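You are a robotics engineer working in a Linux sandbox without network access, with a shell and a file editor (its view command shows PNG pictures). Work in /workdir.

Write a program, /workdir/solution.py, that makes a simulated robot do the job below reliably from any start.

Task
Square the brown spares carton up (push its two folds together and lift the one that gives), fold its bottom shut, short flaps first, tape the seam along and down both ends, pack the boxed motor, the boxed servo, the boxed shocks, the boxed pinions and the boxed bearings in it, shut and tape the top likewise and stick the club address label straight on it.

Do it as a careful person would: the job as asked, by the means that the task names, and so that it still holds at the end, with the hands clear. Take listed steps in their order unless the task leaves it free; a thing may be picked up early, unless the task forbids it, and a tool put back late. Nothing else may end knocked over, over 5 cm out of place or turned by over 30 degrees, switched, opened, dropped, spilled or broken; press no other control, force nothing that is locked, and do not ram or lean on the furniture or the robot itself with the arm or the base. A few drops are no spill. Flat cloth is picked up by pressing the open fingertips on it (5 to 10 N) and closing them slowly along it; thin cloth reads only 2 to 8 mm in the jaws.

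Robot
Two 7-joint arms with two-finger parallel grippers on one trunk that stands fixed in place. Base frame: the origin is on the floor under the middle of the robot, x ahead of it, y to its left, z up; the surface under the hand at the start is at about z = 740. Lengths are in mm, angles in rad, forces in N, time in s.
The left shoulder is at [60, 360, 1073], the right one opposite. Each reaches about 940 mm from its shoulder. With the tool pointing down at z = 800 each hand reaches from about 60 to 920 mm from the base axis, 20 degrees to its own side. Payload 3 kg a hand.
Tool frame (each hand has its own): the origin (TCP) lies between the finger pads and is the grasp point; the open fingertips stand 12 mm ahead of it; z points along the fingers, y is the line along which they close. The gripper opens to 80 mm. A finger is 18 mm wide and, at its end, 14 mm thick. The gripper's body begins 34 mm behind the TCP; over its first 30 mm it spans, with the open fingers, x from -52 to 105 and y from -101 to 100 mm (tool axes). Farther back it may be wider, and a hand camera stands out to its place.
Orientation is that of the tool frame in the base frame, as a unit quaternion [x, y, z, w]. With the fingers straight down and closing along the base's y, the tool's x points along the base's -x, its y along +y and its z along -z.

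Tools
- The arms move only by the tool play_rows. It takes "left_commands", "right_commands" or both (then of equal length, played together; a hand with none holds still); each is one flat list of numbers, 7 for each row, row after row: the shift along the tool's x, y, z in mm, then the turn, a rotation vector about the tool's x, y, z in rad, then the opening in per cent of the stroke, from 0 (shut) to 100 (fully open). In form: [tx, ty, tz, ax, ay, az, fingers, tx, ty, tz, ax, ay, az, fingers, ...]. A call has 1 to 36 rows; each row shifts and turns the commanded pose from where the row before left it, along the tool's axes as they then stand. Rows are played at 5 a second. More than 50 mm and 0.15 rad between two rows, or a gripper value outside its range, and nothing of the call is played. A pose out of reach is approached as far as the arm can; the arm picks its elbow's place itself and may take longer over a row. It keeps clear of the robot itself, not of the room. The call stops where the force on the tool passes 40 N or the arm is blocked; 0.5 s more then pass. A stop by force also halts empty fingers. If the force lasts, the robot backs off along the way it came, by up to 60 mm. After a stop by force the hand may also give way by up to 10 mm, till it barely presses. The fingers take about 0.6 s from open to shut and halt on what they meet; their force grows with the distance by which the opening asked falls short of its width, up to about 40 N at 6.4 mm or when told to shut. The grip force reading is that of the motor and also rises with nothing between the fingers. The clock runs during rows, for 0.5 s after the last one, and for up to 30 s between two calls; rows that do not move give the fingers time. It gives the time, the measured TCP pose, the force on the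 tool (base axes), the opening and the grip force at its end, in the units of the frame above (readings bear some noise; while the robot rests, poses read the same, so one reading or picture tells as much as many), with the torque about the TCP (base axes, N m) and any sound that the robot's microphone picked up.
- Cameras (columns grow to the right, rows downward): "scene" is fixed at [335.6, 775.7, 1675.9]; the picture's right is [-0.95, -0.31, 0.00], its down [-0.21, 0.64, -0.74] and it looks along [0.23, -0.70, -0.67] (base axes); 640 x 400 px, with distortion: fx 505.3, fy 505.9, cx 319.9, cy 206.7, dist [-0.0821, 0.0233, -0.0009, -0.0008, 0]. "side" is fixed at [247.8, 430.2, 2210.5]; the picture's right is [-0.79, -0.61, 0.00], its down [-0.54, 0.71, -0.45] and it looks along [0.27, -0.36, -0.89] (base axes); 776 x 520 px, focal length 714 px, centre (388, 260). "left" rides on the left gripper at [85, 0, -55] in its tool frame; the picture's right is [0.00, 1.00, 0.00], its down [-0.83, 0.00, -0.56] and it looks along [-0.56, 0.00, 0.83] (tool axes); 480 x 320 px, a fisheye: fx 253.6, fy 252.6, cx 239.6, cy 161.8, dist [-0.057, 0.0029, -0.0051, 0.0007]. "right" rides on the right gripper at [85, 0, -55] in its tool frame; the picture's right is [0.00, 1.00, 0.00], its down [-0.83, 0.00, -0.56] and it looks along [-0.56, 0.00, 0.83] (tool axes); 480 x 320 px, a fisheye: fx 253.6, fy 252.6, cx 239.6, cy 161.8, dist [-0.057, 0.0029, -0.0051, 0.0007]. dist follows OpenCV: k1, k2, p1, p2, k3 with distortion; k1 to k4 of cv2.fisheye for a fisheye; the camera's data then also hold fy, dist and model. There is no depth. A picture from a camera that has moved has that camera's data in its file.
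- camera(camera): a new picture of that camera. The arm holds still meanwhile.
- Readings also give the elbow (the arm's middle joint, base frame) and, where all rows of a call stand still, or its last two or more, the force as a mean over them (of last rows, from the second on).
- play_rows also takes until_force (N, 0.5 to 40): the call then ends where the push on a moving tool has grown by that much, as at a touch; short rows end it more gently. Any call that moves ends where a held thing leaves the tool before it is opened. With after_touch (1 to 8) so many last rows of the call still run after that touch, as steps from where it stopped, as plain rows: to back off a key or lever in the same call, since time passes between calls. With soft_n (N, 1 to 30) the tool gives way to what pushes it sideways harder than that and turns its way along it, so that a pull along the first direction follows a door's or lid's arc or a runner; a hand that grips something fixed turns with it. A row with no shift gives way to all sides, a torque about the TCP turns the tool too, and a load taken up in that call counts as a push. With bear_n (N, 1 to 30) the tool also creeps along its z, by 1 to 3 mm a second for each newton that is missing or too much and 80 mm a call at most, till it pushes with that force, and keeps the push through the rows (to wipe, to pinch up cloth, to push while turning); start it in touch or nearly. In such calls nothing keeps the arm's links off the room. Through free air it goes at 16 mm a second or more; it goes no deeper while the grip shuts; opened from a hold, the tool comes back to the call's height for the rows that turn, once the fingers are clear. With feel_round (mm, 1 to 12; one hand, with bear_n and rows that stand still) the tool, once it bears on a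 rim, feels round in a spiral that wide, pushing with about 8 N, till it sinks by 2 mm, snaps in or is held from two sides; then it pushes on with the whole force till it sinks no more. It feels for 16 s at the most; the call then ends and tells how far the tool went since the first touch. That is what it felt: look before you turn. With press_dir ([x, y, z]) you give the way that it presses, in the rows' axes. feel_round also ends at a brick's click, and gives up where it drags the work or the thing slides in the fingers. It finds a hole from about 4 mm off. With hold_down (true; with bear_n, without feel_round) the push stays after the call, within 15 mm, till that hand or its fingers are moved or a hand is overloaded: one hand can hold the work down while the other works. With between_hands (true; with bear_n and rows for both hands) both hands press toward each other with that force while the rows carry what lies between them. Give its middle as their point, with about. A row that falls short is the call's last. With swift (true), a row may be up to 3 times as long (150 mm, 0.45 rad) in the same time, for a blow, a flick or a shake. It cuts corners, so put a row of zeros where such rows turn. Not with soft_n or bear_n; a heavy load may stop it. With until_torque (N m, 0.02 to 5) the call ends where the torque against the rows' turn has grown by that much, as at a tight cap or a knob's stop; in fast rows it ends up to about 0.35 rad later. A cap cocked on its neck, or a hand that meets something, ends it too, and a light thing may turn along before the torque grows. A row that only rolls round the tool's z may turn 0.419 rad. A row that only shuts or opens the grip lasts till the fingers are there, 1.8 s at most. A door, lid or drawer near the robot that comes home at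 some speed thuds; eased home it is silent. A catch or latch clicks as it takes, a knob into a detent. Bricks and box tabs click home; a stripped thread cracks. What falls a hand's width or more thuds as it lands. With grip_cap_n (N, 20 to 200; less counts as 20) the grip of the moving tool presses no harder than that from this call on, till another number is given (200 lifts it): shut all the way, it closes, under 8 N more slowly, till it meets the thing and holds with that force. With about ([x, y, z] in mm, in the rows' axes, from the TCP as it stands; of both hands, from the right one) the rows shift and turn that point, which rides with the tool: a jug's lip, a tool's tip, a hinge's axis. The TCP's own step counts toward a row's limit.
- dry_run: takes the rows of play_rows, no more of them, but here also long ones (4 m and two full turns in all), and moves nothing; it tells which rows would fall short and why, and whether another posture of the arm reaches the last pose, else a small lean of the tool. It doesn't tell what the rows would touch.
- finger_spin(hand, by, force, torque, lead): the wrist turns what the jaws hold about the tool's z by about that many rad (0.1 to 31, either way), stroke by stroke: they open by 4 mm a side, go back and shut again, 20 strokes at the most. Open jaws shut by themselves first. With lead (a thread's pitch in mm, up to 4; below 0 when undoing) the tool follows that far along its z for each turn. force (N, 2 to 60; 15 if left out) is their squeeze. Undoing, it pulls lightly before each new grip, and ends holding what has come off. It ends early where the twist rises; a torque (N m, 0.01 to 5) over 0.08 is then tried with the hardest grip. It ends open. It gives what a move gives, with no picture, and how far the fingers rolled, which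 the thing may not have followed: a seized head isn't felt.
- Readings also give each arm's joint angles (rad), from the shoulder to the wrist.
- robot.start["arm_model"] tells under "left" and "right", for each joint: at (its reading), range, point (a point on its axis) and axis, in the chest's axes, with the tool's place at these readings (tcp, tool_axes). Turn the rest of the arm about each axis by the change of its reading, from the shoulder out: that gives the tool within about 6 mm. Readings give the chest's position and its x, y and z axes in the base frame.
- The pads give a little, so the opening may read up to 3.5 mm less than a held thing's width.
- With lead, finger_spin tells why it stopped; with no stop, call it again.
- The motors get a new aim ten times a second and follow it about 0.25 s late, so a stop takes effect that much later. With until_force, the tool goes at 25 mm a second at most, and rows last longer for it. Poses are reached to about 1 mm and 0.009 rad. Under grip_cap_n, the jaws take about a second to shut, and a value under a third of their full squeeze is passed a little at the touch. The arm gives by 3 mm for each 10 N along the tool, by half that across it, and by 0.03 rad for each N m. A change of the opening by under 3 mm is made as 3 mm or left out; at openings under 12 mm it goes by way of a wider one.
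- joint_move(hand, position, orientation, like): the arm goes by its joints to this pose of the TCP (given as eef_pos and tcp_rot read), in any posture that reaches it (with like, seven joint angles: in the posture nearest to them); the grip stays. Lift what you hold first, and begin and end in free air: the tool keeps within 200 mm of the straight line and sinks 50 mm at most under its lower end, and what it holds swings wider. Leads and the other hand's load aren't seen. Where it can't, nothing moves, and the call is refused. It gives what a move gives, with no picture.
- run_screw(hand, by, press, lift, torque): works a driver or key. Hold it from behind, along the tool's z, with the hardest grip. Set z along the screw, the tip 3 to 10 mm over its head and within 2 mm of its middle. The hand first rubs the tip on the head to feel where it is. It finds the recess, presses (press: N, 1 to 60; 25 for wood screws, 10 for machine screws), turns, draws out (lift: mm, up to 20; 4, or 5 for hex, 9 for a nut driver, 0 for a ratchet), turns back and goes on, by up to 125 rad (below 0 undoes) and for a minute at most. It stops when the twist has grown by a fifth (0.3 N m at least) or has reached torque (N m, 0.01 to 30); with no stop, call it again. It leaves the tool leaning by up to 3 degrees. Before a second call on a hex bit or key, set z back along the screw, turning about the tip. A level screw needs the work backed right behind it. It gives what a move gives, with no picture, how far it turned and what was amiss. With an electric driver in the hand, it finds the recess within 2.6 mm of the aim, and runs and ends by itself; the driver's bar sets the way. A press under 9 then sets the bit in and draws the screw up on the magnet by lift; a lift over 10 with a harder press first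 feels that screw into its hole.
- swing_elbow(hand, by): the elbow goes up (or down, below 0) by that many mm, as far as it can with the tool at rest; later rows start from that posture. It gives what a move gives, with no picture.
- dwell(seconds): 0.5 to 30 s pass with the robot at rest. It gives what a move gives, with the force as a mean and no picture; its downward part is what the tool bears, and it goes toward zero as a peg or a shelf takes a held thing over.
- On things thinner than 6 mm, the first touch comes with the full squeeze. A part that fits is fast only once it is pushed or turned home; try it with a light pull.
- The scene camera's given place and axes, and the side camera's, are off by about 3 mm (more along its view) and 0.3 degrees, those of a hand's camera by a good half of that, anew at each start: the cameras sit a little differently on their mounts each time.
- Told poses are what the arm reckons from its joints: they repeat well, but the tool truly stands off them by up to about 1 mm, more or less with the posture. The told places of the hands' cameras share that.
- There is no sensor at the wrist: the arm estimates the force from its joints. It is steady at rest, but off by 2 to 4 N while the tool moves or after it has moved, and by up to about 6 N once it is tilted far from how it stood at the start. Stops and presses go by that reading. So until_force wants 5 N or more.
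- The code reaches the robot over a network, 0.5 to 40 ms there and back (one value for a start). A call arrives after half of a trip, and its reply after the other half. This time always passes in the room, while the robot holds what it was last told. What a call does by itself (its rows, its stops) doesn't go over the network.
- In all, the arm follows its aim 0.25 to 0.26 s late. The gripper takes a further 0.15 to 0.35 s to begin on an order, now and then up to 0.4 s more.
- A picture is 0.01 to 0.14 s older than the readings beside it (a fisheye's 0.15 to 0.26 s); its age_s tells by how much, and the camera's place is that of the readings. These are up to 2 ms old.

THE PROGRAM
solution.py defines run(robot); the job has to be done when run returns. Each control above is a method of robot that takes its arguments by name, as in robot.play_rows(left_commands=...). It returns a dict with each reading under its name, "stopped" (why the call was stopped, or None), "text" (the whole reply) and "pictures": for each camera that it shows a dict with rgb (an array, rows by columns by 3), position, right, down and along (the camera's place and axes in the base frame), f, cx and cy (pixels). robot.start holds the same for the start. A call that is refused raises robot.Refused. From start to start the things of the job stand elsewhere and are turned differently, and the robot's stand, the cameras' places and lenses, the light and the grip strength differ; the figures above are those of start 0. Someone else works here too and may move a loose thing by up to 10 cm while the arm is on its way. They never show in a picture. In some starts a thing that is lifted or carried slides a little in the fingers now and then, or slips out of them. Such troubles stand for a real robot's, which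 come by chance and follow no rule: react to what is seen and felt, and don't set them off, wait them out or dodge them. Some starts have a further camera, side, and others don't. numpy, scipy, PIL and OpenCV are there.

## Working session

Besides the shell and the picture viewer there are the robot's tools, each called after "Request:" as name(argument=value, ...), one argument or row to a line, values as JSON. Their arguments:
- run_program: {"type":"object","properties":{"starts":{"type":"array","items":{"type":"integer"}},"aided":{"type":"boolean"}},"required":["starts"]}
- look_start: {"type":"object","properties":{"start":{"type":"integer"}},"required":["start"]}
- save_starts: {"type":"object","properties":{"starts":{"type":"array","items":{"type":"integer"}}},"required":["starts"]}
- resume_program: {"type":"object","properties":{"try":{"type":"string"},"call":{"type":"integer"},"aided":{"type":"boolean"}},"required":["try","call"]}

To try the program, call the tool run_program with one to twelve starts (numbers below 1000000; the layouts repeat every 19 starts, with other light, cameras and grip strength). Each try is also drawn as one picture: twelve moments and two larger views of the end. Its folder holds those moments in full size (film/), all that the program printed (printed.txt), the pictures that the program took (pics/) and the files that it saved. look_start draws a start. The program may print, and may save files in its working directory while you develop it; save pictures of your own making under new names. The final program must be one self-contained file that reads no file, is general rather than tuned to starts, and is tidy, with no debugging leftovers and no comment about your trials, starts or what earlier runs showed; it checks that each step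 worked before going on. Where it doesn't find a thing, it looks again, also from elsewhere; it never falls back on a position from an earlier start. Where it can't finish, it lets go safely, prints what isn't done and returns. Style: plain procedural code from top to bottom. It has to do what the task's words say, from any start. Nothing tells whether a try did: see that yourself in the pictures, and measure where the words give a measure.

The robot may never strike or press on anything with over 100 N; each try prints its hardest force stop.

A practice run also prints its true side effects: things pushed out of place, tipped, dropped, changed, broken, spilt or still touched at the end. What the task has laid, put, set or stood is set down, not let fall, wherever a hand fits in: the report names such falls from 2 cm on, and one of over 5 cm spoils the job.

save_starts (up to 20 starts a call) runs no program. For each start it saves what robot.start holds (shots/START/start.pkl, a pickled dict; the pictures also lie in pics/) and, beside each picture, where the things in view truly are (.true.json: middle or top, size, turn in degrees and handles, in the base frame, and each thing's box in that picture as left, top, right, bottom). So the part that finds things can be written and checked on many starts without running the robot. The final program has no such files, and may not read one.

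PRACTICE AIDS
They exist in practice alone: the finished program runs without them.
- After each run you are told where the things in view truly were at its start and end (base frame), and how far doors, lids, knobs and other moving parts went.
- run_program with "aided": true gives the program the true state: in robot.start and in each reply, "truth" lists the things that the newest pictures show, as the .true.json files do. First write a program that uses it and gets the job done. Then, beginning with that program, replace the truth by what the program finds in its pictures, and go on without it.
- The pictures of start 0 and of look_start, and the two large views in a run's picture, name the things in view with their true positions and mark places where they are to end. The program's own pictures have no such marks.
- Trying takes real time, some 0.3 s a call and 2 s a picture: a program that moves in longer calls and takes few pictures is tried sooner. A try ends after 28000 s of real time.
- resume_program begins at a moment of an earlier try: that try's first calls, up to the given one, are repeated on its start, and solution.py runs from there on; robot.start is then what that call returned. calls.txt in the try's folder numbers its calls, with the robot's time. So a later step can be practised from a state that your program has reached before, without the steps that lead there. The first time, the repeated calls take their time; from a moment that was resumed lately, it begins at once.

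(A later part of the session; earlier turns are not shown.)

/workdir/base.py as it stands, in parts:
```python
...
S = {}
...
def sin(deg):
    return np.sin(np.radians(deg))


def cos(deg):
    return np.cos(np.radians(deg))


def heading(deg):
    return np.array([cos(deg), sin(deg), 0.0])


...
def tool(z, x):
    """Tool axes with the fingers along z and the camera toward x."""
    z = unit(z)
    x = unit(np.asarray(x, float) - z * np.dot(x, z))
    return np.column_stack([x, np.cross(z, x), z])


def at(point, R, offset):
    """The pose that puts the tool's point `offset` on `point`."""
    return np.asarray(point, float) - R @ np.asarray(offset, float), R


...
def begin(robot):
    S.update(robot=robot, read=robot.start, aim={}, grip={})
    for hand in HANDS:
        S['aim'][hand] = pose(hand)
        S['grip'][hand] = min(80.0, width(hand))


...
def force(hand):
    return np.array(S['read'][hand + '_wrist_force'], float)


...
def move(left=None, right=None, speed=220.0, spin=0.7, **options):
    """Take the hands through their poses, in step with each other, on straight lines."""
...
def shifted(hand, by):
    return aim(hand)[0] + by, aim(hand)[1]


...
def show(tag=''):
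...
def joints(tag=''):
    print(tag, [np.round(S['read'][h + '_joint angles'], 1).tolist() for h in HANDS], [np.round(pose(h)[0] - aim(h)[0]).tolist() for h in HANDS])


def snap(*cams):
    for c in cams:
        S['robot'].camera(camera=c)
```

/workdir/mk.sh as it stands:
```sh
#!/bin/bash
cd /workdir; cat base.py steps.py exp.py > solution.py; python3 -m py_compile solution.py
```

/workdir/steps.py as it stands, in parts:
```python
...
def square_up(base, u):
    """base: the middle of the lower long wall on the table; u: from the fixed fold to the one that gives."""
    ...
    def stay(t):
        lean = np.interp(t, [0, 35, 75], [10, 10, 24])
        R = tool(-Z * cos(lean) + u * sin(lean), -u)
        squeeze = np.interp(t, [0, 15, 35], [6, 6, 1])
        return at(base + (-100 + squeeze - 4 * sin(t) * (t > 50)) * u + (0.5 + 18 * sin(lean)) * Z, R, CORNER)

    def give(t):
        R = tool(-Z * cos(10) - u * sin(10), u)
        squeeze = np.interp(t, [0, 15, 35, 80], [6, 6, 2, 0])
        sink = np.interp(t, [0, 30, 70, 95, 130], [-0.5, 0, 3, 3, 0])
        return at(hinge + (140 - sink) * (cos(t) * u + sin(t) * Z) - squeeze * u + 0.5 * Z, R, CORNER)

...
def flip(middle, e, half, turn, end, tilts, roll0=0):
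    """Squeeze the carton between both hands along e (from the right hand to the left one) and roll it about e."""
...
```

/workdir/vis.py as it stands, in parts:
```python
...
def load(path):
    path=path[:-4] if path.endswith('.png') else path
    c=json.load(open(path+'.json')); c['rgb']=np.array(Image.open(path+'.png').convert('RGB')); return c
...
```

View /workdir/v/a.png

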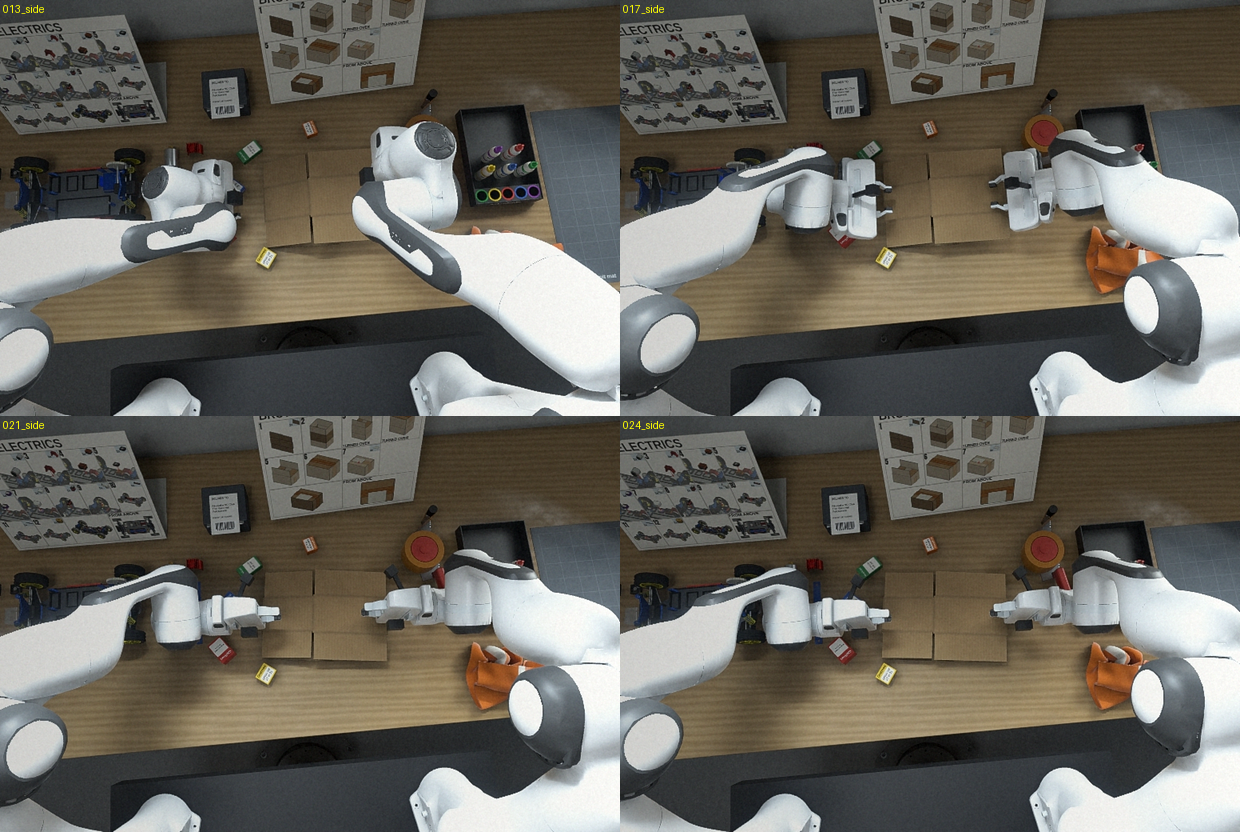

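```bash
cd /workdir; ls; cat base.py; echo ------; cat steps.py; echo ------; cat exp.py
```

```text
__pycache__
base.py
exp.py
ik.py
kin.py
lastm.sh
mk.sh
mont.py
pics
runs
shots
solution.py
start0
steps.py
t.py
v
vis.py
import numpy as np
import cv2
from scipy.spatial.transform import Rotation as Rot

X, Y, Z = np.eye(3)
TABLE = 740.0
HANDS = ('left', 'right')
SIDE = {'left': 1, 'right': -1}
S = {}


class Failed(Exception):
    pass


def unit(v):
    v = np.asarray(v, float)
    return v / np.linalg.norm(v)


def rot(axis, deg):
    return Rot.from_rotvec(unit(axis) * np.radians(deg)).as_matrix()


def sin(deg):
    return np.sin(np.radians(deg))


def cos(deg):
    return np.cos(np.radians(deg))


def heading(deg):
    return np.array([cos(deg), sin(deg), 0.0])


def wrap(deg, period=360.0):
    return (deg + period / 2) % period - period / 2


def tool(z, x):
    """Tool axes with the fingers along z and the camera toward x."""
    z = unit(z)
    x = unit(np.asarray(x, float) - z * np.dot(x, z))
    return np.column_stack([x, np.cross(z, x), z])


def at(point, R, offset):
    """The pose that puts the tool's point `offset` on `point`."""
    return np.asarray(point, float) - R @ np.asarray(offset, float), R


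DOWN = tool(-Z, -X)


def begin(robot):
    S.update(robot=robot, read=robot.start, aim={}, grip={})
    for hand in HANDS:
        S['aim'][hand] = pose(hand)
        S['grip'][hand] = min(80.0, width(hand))


def pose(hand):
    r = S['read']
    return np.array(r[hand + '_eef_pos'], float), Rot.from_quat(r[hand + '_tcp_rot']).as_matrix()


def aim(hand):
    return S['aim'][hand]


def width(hand):
    return S['read'][hand + '_gripper_width']


def force(hand):
    return np.array(S['read'][hand + '_wrist_force'], float)


def between(a, b, share):
    turn = Rot.from_matrix(a[1].T @ b[1]).as_rotvec()
    return a[0] + (b[0] - a[0]) * share, a[1] @ Rot.from_rotvec(turn * share).as_matrix()


def gap(a, b):
    return np.linalg.norm(b[0] - a[0]), Rot.from_matrix(a[1].T @ b[1]).magnitude()


def move(left=None, right=None, speed=220.0, spin=0.7, **options):
    """Take the hands through their poses, in step with each other, on straight lines."""
    paths = {h: ([p] if isinstance(p, tuple) else list(p)) for h, p in zip(HANDS, (left, right)) if p is not None}
    legs = max(len(p) for p in paths.values())
    paths = {h: [aim(h)] + p + [p[-1]] * (legs - len(p)) for h, p in paths.items()}
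    times = [0.0]
    for k in range(legs):
        gaps = [gap(p[k], p[k + 1]) for p in paths.values()]
        times.append(times[-1] + max(max(d / speed, a / spin, 1e-4) for d, a in gaps))
    count = max(1, int(np.ceil(times[-1] * 5)))
    marks = np.interp(np.linspace(0, times[-1], count + 1)[1:], times, np.arange(legs + 1))
    dense = {h: [between(p[min(int(m), legs - 1)], p[min(int(m), legs - 1) + 1], m - min(int(m), legs - 1))
                 for m in marks] for h, p in paths.items()}
    return play(dense, **options)


def play(dense, **options):
    """Play poses row by row. Returns why the robot stopped, or None."""
    count = len(next(iter(dense.values())))
    size = int(np.ceil(count / np.ceil(count / 36)))
    for first in range(0, count, size):
        commands = {}
        for hand, path in dense.items():
            p, R = aim(hand)
            rows = []
            for q, Q in path[first:first + size]:
                rows += [*(R.T @ (q - p)), *Rot.from_matrix(R.T @ Q).as_rotvec(), S['grip'][hand] / 0.8]
                p, R = q, Q
            commands[hand + '_commands'] = [float(v) for v in rows]
            S['aim'][hand] = p, R
        S['read'] = S['robot'].play_rows(**commands, **options)
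        odd = [l for l in S['read']['text'].split('\n') if not l.startswith(('clock', 'left_', 'right_', 'chest', 'left joints', 'right joints'))]
        if odd and not options.get('until_force'): print('  !!', ' | '.join(odd)[:300])
        if S['read']['stopped']:
            for hand in dense:
                S['aim'][hand] = pose(hand)
            return S['read']['stopped']
    return None


def go(hand, target, **options):
    return move(**{hand: target}, **options)


def shifted(hand, by):
    return aim(hand)[0] + by, aim(hand)[1]


def jaws(left=None, right=None):
    """Set the openings in mm and wait for the fingers."""
    asked = {h: w for h, w in zip(HANDS, (left, right)) if w is not None}
    S['grip'].update(asked)
    play({h: [aim(h)] * 4 for h in asked})


def swing(hand, target, like=None):
    """Go to a pose by the joints."""
    extra = {} if like is None else {'like': [float(q) for q in like]}
    S['read'] = S['robot'].joint_move(hand=hand, position=[float(v) for v in target[0]],
                                      orientation=[float(v) for v in Rot.from_matrix(target[1]).as_quat()], **extra)
    S['aim'][hand] = pose(hand) if S['read']['stopped'] else target
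    if S['read']['stopped']: print('  !! swing', S['read']['stopped'])


def camera_pose(eye, target, top):
    """The tool pose that puts the hand's camera at `eye`, looking at `target`, the picture's top toward `top`."""
    along = unit(np.asarray(target, float) - eye)
    down = unit(-np.asarray(top, float) + along * np.dot(top, along))
    R = tool(0.827 * along - 0.562 * down, -0.562 * along - 0.827 * down)
    return at(eye, R, [85, 0, -55])


# ---- dev
def show(tag=''):
    r = S['read']
    out = [tag]
    for t in r.get('truth', []):
        n = t['name']
        if 'carton' in n and 'leaflet' not in n:
            n = n.replace('brown spares carton', '').strip()
            if 'now' in t:
                out.append(''.join(w[0] for w in n.replace('back', 'K').split()) + '=%d' % round(t['now']))
            elif not n:
                out.append('C%s y%d t%d' % ([int(x) for x in t['centre']], t['yaw'], t['tilt']))
            elif n == 'inside':
                out.append('I%s y%d' % ([int(x) for x in t['top']], t['yaw']))
    print(out[0], ' '.join(sorted(out[1:])), '| L', np.round(force('left')).astype(int), 'R', np.round(force('right')).astype(int))


def joints(tag=''):
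    print(tag, [np.round(S['read'][h + '_joint angles'], 1).tolist() for h in HANDS], [np.round(pose(h)[0] - aim(h)[0]).tolist() for h in HANDS])


def snap(*cams):
    for c in cams:
        S['robot'].camera(camera=c)

------

CORNER = [-9, 0, 12]


def square_up(base, u):
    """base: the middle of the lower long wall on the table; u: from the fixed fold to the one that gives."""
    hinge = base + 100 * u + 4 * Z

    def stay(t):
        lean = np.interp(t, [0, 35, 75], [10, 10, 24])
        R = tool(-Z * cos(lean) + u * sin(lean), -u)
        squeeze = np.interp(t, [0, 15, 35], [6, 6, 1])
        return at(base + (-100 + squeeze - 4 * sin(t) * (t > 50)) * u + (0.5 + 18 * sin(lean)) * Z, R, CORNER)

    def give(t):
        R = tool(-Z * cos(10) - u * sin(10), u)
        squeeze = np.interp(t, [0, 15, 35, 80], [6, 6, 2, 0])
        sink = np.interp(t, [0, 30, 70, 95, 130], [-0.5, 0, 3, 3, 0])
        return at(hinge + (140 - sink) * (cos(t) * u + sin(t) * Z) - squeeze * u + 0.5 * Z, R, CORNER)

    a, b = stay(2), give(2)
    S['grip'].update(left=48, right=48)
    move((a[0] - 13 * u + 90 * Z, a[1]), (b[0] + 13 * u + 90 * Z, b[1]))
    move((a[0] - 13 * u, a[1]), (b[0] + 13 * u, b[1]), speed=100)
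    move(a, b, speed=15); show('squeezed')
    ts = np.arange(2, 21, 2)
    move([stay(t) for t in ts], [give(t) for t in ts], speed=20); show('20')
    ts = np.arange(20, 79, 2)
    move([stay(t) for t in ts], [give(t) for t in ts], speed=45); show('78')
    move(shifted('left', -110 * u + 30 * Z), speed=120); show('free')
    move(right=[give(t) for t in np.arange(78, 129, 2)], speed=45); show('128')
    move(right=[give(t) for t in np.arange(128, 91, -2)], speed=60); show('92')
    move(right=shifted('right', 15 * u + 40 * Z), speed=60); show('done')


def flip(middle, e, half, turn, end, tilts, roll0=0):
    """Squeeze the carton between both hands along e (from the right hand to the left one) and roll it about e."""
    def poses(share, reach, lift=True):
        angle = turn * share
        tilt = np.interp(share, np.linspace(0, 1, len(tilts)), tilts)
        x = rot(e, roll0 + angle) @ Z
        c = middle + (end - middle) * share
        out = []
        for hand in HANDS:
            inward = -SIDE[hand] * e
            R = tool(inward * cos(tilt) - x * sin(tilt), x)
            out.append((c - inward * (reach + 12 * cos(tilt) + 9 * abs(sin(tilt))) + x * 12 * sin(tilt), R))
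        return out
    return poses
------
def run(robot):
    begin(robot)
    base = np.array([549,-82,740.]); u = heading(-92); v = np.cross(Z,u)
    square_up(base, u); joints()
    snap('side')
    mid = base + 74*Z; e = -u
    end = np.array([540,-80,740+122.5])
    P = flip(mid, e, 104, 90, end, [25,0])
    def up(ps,d): return [(p+d*Z,R) for p,R in ps]
    S['grip'].update(left=40,right=40)
    move(*up(P(0,130),120)); joints()
    move(*P(0,125),speed=120); joints(); snap('side')
    move(*P(0,100.5),speed=30); show('grip')
    ss=np.linspace(0,1,19)
    path=[up(P(s,100.5),np.interp(s,[0,.3,.6,1],[30,60,50,15])) for s in ss]
    move([p[0] for p in path],[p[1] for p in path],speed=80,spin=.5); show('turned'); joints(); snap('side')
    move(*P(1,100.5),speed=30); show('down')
    move(*P(1,125),speed=60); show('off'); snap('side')
```

View /workdir/start0/pics/000_side.png

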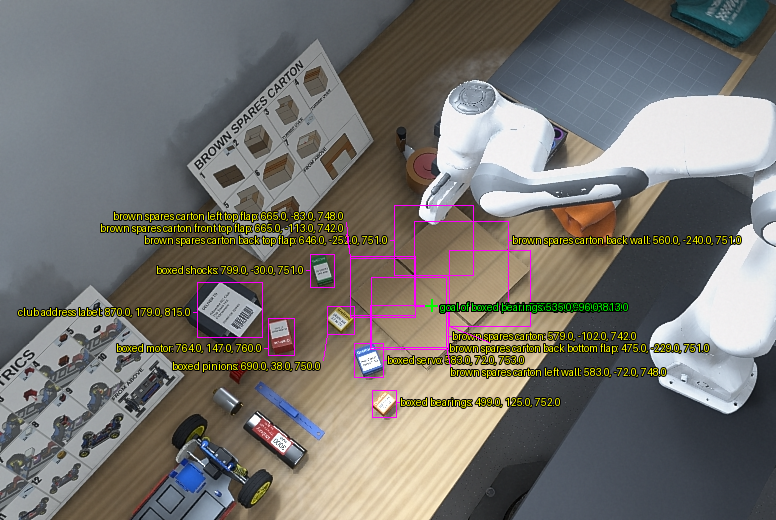

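```bash
cd /workdir; cat ik.py | head -80; cat vis.py; ls runs; python3 -c "
import json
d=json.load(open('shots/8/pics/000_side.true.json')) if __import__('os').path.exists('shots/8/pics/000_side.true.json') else None
print(type(d))
" ; ls shots/8 shots/8/pics
```

```text
import numpy as np
from scipy.spatial.transform import Rotation as Rot
P0=np.array([[0,0,0],[0,0,0],[0,0,316],[82.5,0,316],[0,0,700],[0,0,700],[-88,0,807.]]);T0=np.array([-88,0,907.])
LO=np.array([-2.86234,-1.72788,-2.86234,0.10472,-2.86234,-0.57596,-3.64774]);HI=np.array([2.86234,1.72788,2.86234,3.03687,2.86234,3.12414,2.07694])
def axes(h):
    s=-1. if h=='left' else 1.
    return np.array([[0,0,s],[0,1,0],[0,0,s],[0,1,0],[0,0,s],[0,1,0],[0,0,s]],float)
def sh(h): return np.array([60,360. if h=='left' else -360.,1073])
def _r(a,t):
    c,s=np.cos(t),np.sin(t)
    if a[1]: return np.array([[c,0,s],[0,1,0],[-s,0,c]])
    s*=a[2]; return np.array([[c,-s,0],[s,c,0],[0,0,1]])
def fk(h,q):
    A=axes(h);R=np.eye(3);t=sh(h).copy();P=[];W=[]
    for i in range(7):
        P.append(R@P0[i]+t);W.append(R@A[i]);R=R@_r(A[i],q[i]);t=P[-1]-R@P0[i]
    return R@T0+t,R,np.array(P),np.array(W)
def ik(h,p,R,q,it=60,null=0.0):
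    q=np.array(q,float)
    for k in range(it):
        t,Q,P,W=fk(h,q)
        e=np.r_[(p-t)/300,Rot.from_matrix(R@Q.T).as_rotvec()]
        J=np.vstack([np.cross(W,t-P).T/300,W.T])
        m=np.minimum(q-LO,HI-q); w=np.clip(m/0.3,0.02,1)
        Jw=J*w; Ji=(Jw.T)@np.linalg.inv(Jw@J.T+1e-4*np.eye(6))
        d=Ji@e
        if null and k<it-10:
            g=np.where(q-LO<0.7,0.7-(q-LO),0)-np.where(HI-q<0.7,0.7-(HI-q),0)
            Jp=np.linalg.pinv(J); d+=null*(g-Jp@J@g)
        n=np.abs(d).max()
        if n>0.3:d*=0.3/n
        q=np.clip(q+d,LO,HI)
        if n<1e-4:break
    t,Q,P,W=fk(h,q)
    return q,np.linalg.norm(p-t),np.linalg.norm(Rot.from_matrix(R@Q.T).as_rotvec())
def margin(q): return np.minimum(q-LO,HI-q).min()
def sols(h,p,R,n=20,seed=0):
    rg=np.random.default_rng(seed);out=[]
    for i in range(n):
        q=np.array([0,0.3,0,1.8,0,1.,-0.8])+rg.normal(size=7)*[0.6,0.4,0.6,0.4,1.3,0.7,1.5]
        q,e,a=ik(h,p,R,np.clip(q,LO+.1,HI-.1),null=0.3)
        if e<1 and a<0.01: out.append(q)
    return sorted(out,key=lambda q:-margin(q))
if __name__=='__main__':
    print(fk('right',[0.243,0.476,0.033,1.62,-0.164,0.709,0.379])[0],fk('left',[-0.74,-0.321,0.009,2.557,0.003,0.906,-0.733])[0])
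import numpy as np, cv2, json
from PIL import Image
def load(path):
    path=path[:-4] if path.endswith('.png') else path
    c=json.load(open(path+'.json')); c['rgb']=np.array(Image.open(path+'.png').convert('RGB')); return c
def project(c, P):
    P=np.asarray(P,float)
    q=(P-c['position'])@np.array([c['right'],c['down'],c['along']],float).T
    d=c.get('dist',[0]*5)
    if c.get('model')=='fisheye':
        r=np.maximum(np.hypot(q[...,0],q[...,1]),1e-9); t=np.arctan2(r,q[...,2]); t2=t*t
        k=t*(1+t2*(d[0]+t2*(d[1]+t2*(d[2]+t2*d[3]))))/r
        x,y=q[...,0]*k,q[...,1]*k
    else:
        z=np.maximum(q[...,2],1e-3); a,b=q[...,0]/z,q[...,1]/z; r2=a*a+b*b
        k=1+r2*(d[0]+r2*(d[1]+r2*d[4]))
        x=a*k+2*d[2]*a*b+d[3]*(r2+2*a*a); y=b*k+d[2]*(r2+2*b*b)+2*d[3]*a*b
    return np.stack([c['cx']+c['f']*x,c['cy']+c.get('fy',c['f'])*y],-1)
def ray(c,uv):
    K=np.array([[c['f'],0,c['cx']],[0,c.get('fy',c['f']),c['cy']],[0,0,1]])
    uv=np.array(uv,float).reshape(-1,1,2)
    if c.get('model')=='fisheye': n=cv2.fisheye.undistortPoints(uv,K,np.array(c['dist'],float))
    else: n=cv2.undistortPoints(uv,K,np.array(c.get('dist',[0]*5),float))
    d=np.c_[n.reshape(-1,2),np.ones(len(n))]@np.array([c['right'],c['down'],c['along']],float)
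    return d/np.linalg.norm(d,axis=1)[:,None]
def ortho(c,o,ex,ey,xr,yr,res):
    xs=np.arange(xr[0],xr[1],res); ys=np.arange(yr[1],yr[0],-res)
    P=np.array(o,float)+xs[None,:,None]*np.array(ex)+ys[:,None,None]*np.array(ey)
    uv=project(c,P).astype(np.float32)
    return cv2.remap(c['rgb'],uv[...,0],uv[...,1],cv2.INTER_CUBIC)
def grid(im,xr,yr,res,st=20):
    im=im.copy(); ov=im.copy()
    for x in range(int(np.ceil(xr[0]/st))*st,int(xr[1]),st):
        i=int(round((x-xr[0])/res)); cv2.line(ov,(i,0),(i,im.shape[0]),(0,255,255),1)
    for y in range(int(np.ceil(yr[0]/st))*st,int(yr[1]),st):
        j=int(round((yr[1]-y)/res)); cv2.line(ov,(0,j),(im.shape[1],j),(0,255,255),1)
    im=cv2.addWeighted(im,.8,ov,.2,0)
    for x in range(int(np.ceil(xr[0]/st))*st,int(xr[1]),st):
        cv2.putText(im,str(x),(int((x-xr[0])/res)+1,10),0,.35,(255,255,0),1)
    for y in range(int(np.ceil(yr[0]/st))*st,int(yr[1]),st):
        cv2.putText(im,str(y),(0,int((yr[1]-y)/res)-1),0,.35,(255,255,0),1)
    return im
def save(p,im): Image.fromarray(im).save(p)
002_start0
003_start0
004_start0
005_start0
006_start0
007_start0
008_start0
009_start0
010_start10
011_start8
012_start8
013_start8
<class 'dict'>
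shots/8:
pics
start.pkl

shots/8/pics:
000_left.json
000_left.png
000_left.true.json
000_right.json
000_right.png
000_right.true.json
000_scene.json
000_scene.png
000_scene.true.json
000_side.json
000_side.png
000_side.true.json
```

```bash
cd /workdir; python3 - <<'E'
s=open('steps.py').read()
a=s.index("    ts = np.arange(20, 79, 2)"); b=s.index("def flip")
s=s[:a]+'''    ts = np.arange(20, 81, 2)
    move([stay(t) for t in ts], [give(t) for t in ts], speed=45); show('80')
    S['read']=S['robot'].dwell(seconds=1); show('d1')
    S['read']=S['robot'].dwell(seconds=8); show('d9')
    def deep(t,k):
        p,R=give(t); return p-k*(cos(t)*u+sin(t)*Z),R
    k=0
    while force('right')[2]<22 and k<14:
        k+=2; move(right=deep(80,k),speed=20); show('k%d'%k)
    move(shifted('left', -15 * u), speed=30); show('off')
    move(shifted('left', -110 * u + 30 * Z), speed=120); show('free')
    for t0 in range(80,130,10):
        move(right=[deep(t,k) for t in np.arange(t0, t0+11, 2)], speed=45); show(str(t0+10))
    for t0 in range(130,90,-10):
        move(right=[deep(t,k*(t-90)/40) for t in np.arange(t0, t0-11, -2)], speed=45); show(str(t0-10))
    move(right=shifted('right', 15 * u + 40 * Z), speed=30); show('done')
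    S['read']=S['robot'].dwell(seconds=8); show('d8')


'''+s[b:]
open('steps.py','w').write(s)
E
cat > exp.py <<'E'
def run(robot):
    begin(robot)
    base = np.array([549,-82,740.]); u = heading(-92); v = np.cross(Z,u)
    square_up(base, u); joints()
    snap('side')
E
./mk.sh
```

```text
(no output)
```

Request:
run_program(
  starts=[8],
  aided=true,
)

```text
start 8: the program ran to its end; ended at 50 s after 26 calls; force stops 0; side effects: none; picture: runs/014_start8/film.png
truly, at the start (base frame, mm): brown spares carton middle [549.0, -82.0, 742.0], turned -92.0 degrees; boxed motor middle [483.0, 188.0, 760.0], turned 128.0 degrees; brown spares carton inside top [504.0, -81.0, 813.0], turned -92.0 degrees; boxed servo middle [605.0, 142.0, 753.0], turned -39.0 degrees; boxed shocks middle [710.0, 103.0, 751.0], turned 34.0 degrees; boxed pinions middle [419.0, 65.0, 750.0], turned -47.0 degrees; boxed bearings middle [762.0, -72.0, 752.0], turned -163.0 degrees; club address label middle [848.0, 153.0, 815.0], turned -89.0 degrees; brown spares carton back top flap middle [630.0, -225.0, 751.0], turned to 0.0 degrees (shut 90.0, open 0.0); brown spares carton right top flap middle [625.0, -255.0, 744.0], turned to -0.0 degrees (shut 90.0, open 0.0); brown spares carton back wall middle [544.0, -222.0, 751.0], turned to 178.0 degrees (shut 90.0, open 0.0); brown spares carton right wall middle [543.0, -253.0, 744.0], turned to 2.0 degrees (shut 90.0, open 0.0); red tape gun middle [674.0, -398.0, 769.0], turned 10.0 degrees; brown spares carton front top flap middle [635.0, -85.0, 742.0], turned to 0.0 degrees (shut 90.0, open 0.0); brown spares carton back bottom flap middle [458.0, -219.0, 751.0], turned to 0.0 degrees (shut 90.0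, open 0.0); brown spares carton left top flap middle [632.0, -55.0, 748.0], turned to 0.0 degrees (shut 90.0, open 0.0)
truly, at the end (base frame, mm): brown spares carton middle [549.0, -98.0, 742.0], turned -92.0 degrees; boxed motor middle [483.0, 188.0, 760.0], turned 128.0 degrees; brown spares carton inside top [504.0, -96.0, 813.0], turned -92.0 degrees; boxed servo middle [613.0, 166.0, 753.0], turned -46.0 degrees; boxed shocks middle [710.0, 103.0, 751.0], turned 34.0 degrees; boxed pinions middle [419.0, 65.0, 750.0], turned -47.0 degrees; boxed bearings middle [762.0, -72.0, 752.0], turned -163.0 degrees; club address label middle [848.0, 153.0, 815.0], turned -89.0 degrees; brown spares carton back wall middle [548.0, -128.0, 882.0], turned to 102.6 degrees (shut 90.0, open 0.0); blue battery strap middle [598.0, 255.0, 747.0], turned 0.0 degrees; brown spares carton right wall middle [544.0, -215.0, 812.0], turned to 77.4 degrees (shut 90.0, open 0.0); brown spares carton back bottom flap middle [461.0, -125.0, 882.0], turned to 0.0 degrees (shut 90.0, open 0.0); brown spares carton back top flap middle [634.0, -132.0, 882.0], turned to 0.0 degrees (shut 90.0, open 0.0); brown spares carton right bottom flap middle [462.0, -212.0, 811.0], turned to -0.0 degrees (shut 90.0, open 0.0); brown spares carton right top flap middle [627.0, -218.0, 811.0], turned to -0.0 degrees (shut 90.0, open 0.0); long stick pack middle [578.0, 319.0, 752.0], turned 0.0 degrees
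truly, parts that move: brown spares carton back top flap turns from 90 (shut) to 0 (open) degrees: 0 at the start, 0 to 0 on the way, 0 at the end; brown spares carton right top flap turns from 90 (shut) to 0 (open) degrees: -0 at the start, -0 to -0 on the way, -0 at the end; brown spares carton back wall turns from 90 (shut) to 0 (open) degrees: 178 at the start, 45 to 178 on the way, 102.6 at the end; brown spares carton right wall turns from 90 (shut) to 0 (open) degrees: 2 at the start, 2 to 135 on the way, 77.4 at the end; brown spares carton front top flap turns from 90 (shut) to 0 (open) degrees: 0 at the start, 0 to 0 on the way, 0 at the end; brown spares carton back bottom flap turns from 90 (shut) to 0 (open) degrees: 0 at the start, 0 to 0 on the way, 0 at the end; brown spares carton left top flap turns from 90 (shut) to 0 (open) degrees: 0 at the start, 0 to 0 on the way, 0 at the end; brown spares carton left wall turns from 90 (shut) to 0 (open) degrees: 2 at the start, 2 to 135 on the way, 97.3 at the end
4] y-92 t1 I[505, -84, 816] y-92 Ktf=0 Kw=99 lbf=0 ltf=0 lw=81 rbf=0 rtf=0 rw=81 | L [0 6 0] R [-1 -6  4]
d9 C[550, -84, 744] y-92 t1 I[505, -84, 816] y-92 Ktf=0 Kw=98 lbf=0 ltf=0 lw=82 rbf=0 rtf=0 rw=82 | L [0 6 0] R [-1 -6  4]
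k2 C[550, -84, 744] y-92 t1 I[505, -84, 816] y-92 Ktf=0 Kw=98 lbf=0 ltf=0 lw=82 rbf=0 rtf=0 rw=82 | L [0 6 0] R [-2 -6  8]
k4 C[550, -84, 744] y-92 t1 I[505, -85, 816] y-92 Ktf=0 Kw=98 lbf=0 ltf=0 lw=82 rbf=0 rtf=0 rw=82 | L [0 6 0] R [-3 -7 12]
k6 C[550, -84, 744] y-92 t1 I[505, -85, 816] y-92 Ktf=0 Kw=98 lbf=0 ltf=0 lw=82 rbf=0 rtf=0 rw=82 | L [1 6 0] R [-5 -8 17]
k8 C[550, -84, 744] y-92 t1 I[505, -85, 816] y-92 Ktf=0 Kw=98 lbf=0 ltf=0 lw=82 rbf=0 rtf=0 rw=82 | L [0 6 0] R [-3 -8 19]
k10 C[550, -84, 744] y-92 t2 I[505, -85, 816] y-92 Ktf=0 Kw=98 lbf=0 ltf=0 lw=82 rbf=0 rtf=0 rw=82 | L [0 7 0] R [-5 -9 24]
off C[550, -84, 742] y-92 t0 I[505, -83, 813] y-92 Ktf=0 Kw=99 lbf=0 ltf=0 lw=81 rbf=0 rtf=0 rw=81 | L [-1 -1  1] R [-4 -6 23]
free C[550, -84, 742] y-92 t0 I[506, -82, 813] y-92 Kbf=0 Ktf=0 Kw=99 lw=81 rbf=0 rtf=0 rw=81 | L [ 0 -1  1] R [-3 -5 22]
90 C[550, -84, 742] y-92 t0 I[506, -82, 813] y-92 Kbf=0 Ktf=0 Kw=89 lw=91 rbf=0 rtf=0 rw=91 | L [ 0 -1  2] R [-4 -1 25]
100 C[550, -84, 742] y-92 t0 I[506, -82, 813] y-92 Kbf=0 Ktf=0 Kw=79 lw=101 rbf=0 rtf=0 rw=101 | L [ 0 -1  2] R [-2  1 24]
110 C[550, -84, 742] y-92 t0 I[506, -82, 813] y-92 Kbf=0 Ktf=0 Kw=69 lw=111 rbf=0 rtf=0 rw=111 | L [ 0 -1  2] R [-3  5 21]
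120 C[549, -98, 742] y-92 t0 I[504, -97, 813] y-92 Ktf=0 Kw=54 lbf=0 lw=126 rbf=0 rtf=0 rw=126 | L [0 0 2] R [2 1 6]
130 C[549, -98, 742] y-92 t0 I[504, -96, 813] y-92 Kw=45 lbf=0 ltf=0 lw=135 rbf=0 rtf=0 rw=135 | L [0 0 2] R [-1 -1  5]
120 C[549, -98, 742] y-92 t0 I[504, -96, 813] y-92 Ktf=0 Kw=54 lbf=0 lw=126 rbf=0 rtf=0 rw=126 | L [0 0 2] R [2 2 1]
110 C[549, -98, 742] y-92 t0 I[504, -97, 813] y-92 Kbf=0 Ktf=0 Kw=63 lw=117 rbf=0 rtf=0 rw=117 | L [0 0 2] R [0 3 2]
100 C[549, -98, 742] y-92 t0 I[504, -97, 813] y-92 Kbf=0 Ktf=0 Kw=73 lw=107 rbf=0 rtf=0 rw=107 | L [0 0 1] R [1 3 2]
90 C[549, -98, 742] y-92 t0 I[504, -97, 813] y-92 Kbf=0 Ktf=0 Kw=83 lw=97 rbf=0 rtf=0 rw=97 | L [0 0 1] R [0 2 3]
done C[549, -98, 742] y-92 t0 I[504, -96, 813] y-92 Kbf=0 Ktf=0 Kw=103 rbf=0 rtf=0 rw=77 | L [0 0 2] R [1 1 0]
d8 C[549, -98, 742] y-92 t0 I[504, -96, 813] y-92 Kbf=0 Ktf=0 Kw=103 rbf=0 rtf=0 rw=77 | L [0 0 1] R [1 1 0]
 [[-0.4, 0.6, 0.7, 2.3, 0.1, 0.3, -1.6], [-0.0, 0.1, 0.3, 2.4, 0.2, 0.6, -1.4]] [[-1.0, -0.0, -0.0], [0.0, 0.0, 0.0]]
```

```bash
cd /workdir
python3 - <<'E'
s=open('steps.py').read()
b=s.index("def flip")
s='''

CORNER = [-9, 0, 12]


def square_up(base, u, top=150):
    """base: the middle of the lower long wall on the table; u: from the fixed fold to the one that gives."""
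    hinge = base + 100 * u + 4 * Z

    def stay(t):
        lean = np.interp(t, [0, 35, 75], [10, 10, 24])
        R = tool(-Z * cos(lean) + u * sin(lean), -u)
        squeeze = np.interp(t, [0, 15, 35, 70, 82, 90, 100], [6, 6, 1, -3, -3, -18, -45])
        return at(base + (-100 + squeeze) * u + (0.5 + 18 * sin(lean)) * Z, R, CORNER)

    def give(t):
        R = tool(-Z * cos(10) - u * sin(10), u)
        squeeze = np.interp(t, [0, 15, 35, 80], [6, 6, 2, 0])
        sink = np.interp(t, [0, 30, 70, 81, 98, 112, 130], [-0.5, 0, 3, 11, 11, 5, 3])
        return at(hinge + (140 - sink) * (cos(t) * u + sin(t) * Z) - squeeze * u + 0.5 * Z, R, CORNER)

    a, b = stay(2), give(2)
    S['grip'].update(left=48, right=48)
    move((a[0] - 13 * u + 90 * Z, a[1]), (b[0] + 13 * u + 90 * Z, b[1]))
    move((a[0] - 13 * u, a[1]), (b[0] + 13 * u, b[1]), speed=100)
    move(a, b, speed=15); show('squeezed')
    ts = np.arange(2, 21, 2)
    move([stay(t) for t in ts], [give(t) for t in ts], speed=20); show('20')
    ts = np.arange(20, 101, 2)
    move([stay(t) for t in ts], [give(t) for t in ts], speed=45); show('100')
    move(shifted('left', 60 * Z - 20 * u), speed=120)
    move(shifted('left', -100 * u + 60 * Z), speed=120); show('free')
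    for t0 in (100,130):
        move(right=[give(t) for t in np.arange(t0, min(t0+31,top+1), 2)], speed=60); show(str(t0+30))
    move(right=[give(t) for t in np.arange(top, 119, -2)], speed=60); show('120')
    move(right=[(give(t)[0]+(120-t)*.3*Z,give(t)[1]) for t in np.arange(120, 89, -2)], speed=40); show('90')
    move(right=shifted('right', 40 * Z), speed=60); show('done')


'''+s[b:]
open('steps.py','w').write(s)
E
cat > exp.py <<'E'
def truth(name):
    return [t for t in S['read']['truth'] if t['name']==name][0]
def run(robot):
    begin(robot)
    base = np.array([549,-82,740.]); u = heading(-92); v = np.cross(Z,u)
    square_up(base, u); joints()
    snap('side')
    base[:2]=truth('brown spares carton')['centre'][:2]
    mid = base + 74*Z; e = -u
    end = np.array([540,-80,740+122.5])
    P = flip(mid, e, 104, 90, end, [25,0])
    def up(ps,d): return [(p+d*Z,R) for p,R in ps]
    S['grip'].update(left=50,right=50)
    move(*up(P(0,130),120)); joints()
    move(*P(0,125),speed=120); joints(); snap('side')
    move(*P(0,100.5),speed=30); show('grip')
    ss=np.linspace(0,1,19)
    path=[up(P(s,100.5),np.interp(s,[0,.3,.6,1],[30,60,50,15])) for s in ss]
    move([p[0] for p in path],[p[1] for p in path],speed=80,spin=.5); show('turned'); joints(); snap('side')
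    move(*P(1,100.5),speed=30); show('down')
    move(*P(1,125),speed=60); show('off'); snap('side')
    for t in S['read']['truth']:
        if 'carton' in t['name']: print({k:v for k,v in t.items() if k!='box'})
E
./mk.sh
```

```text
(no output)
```

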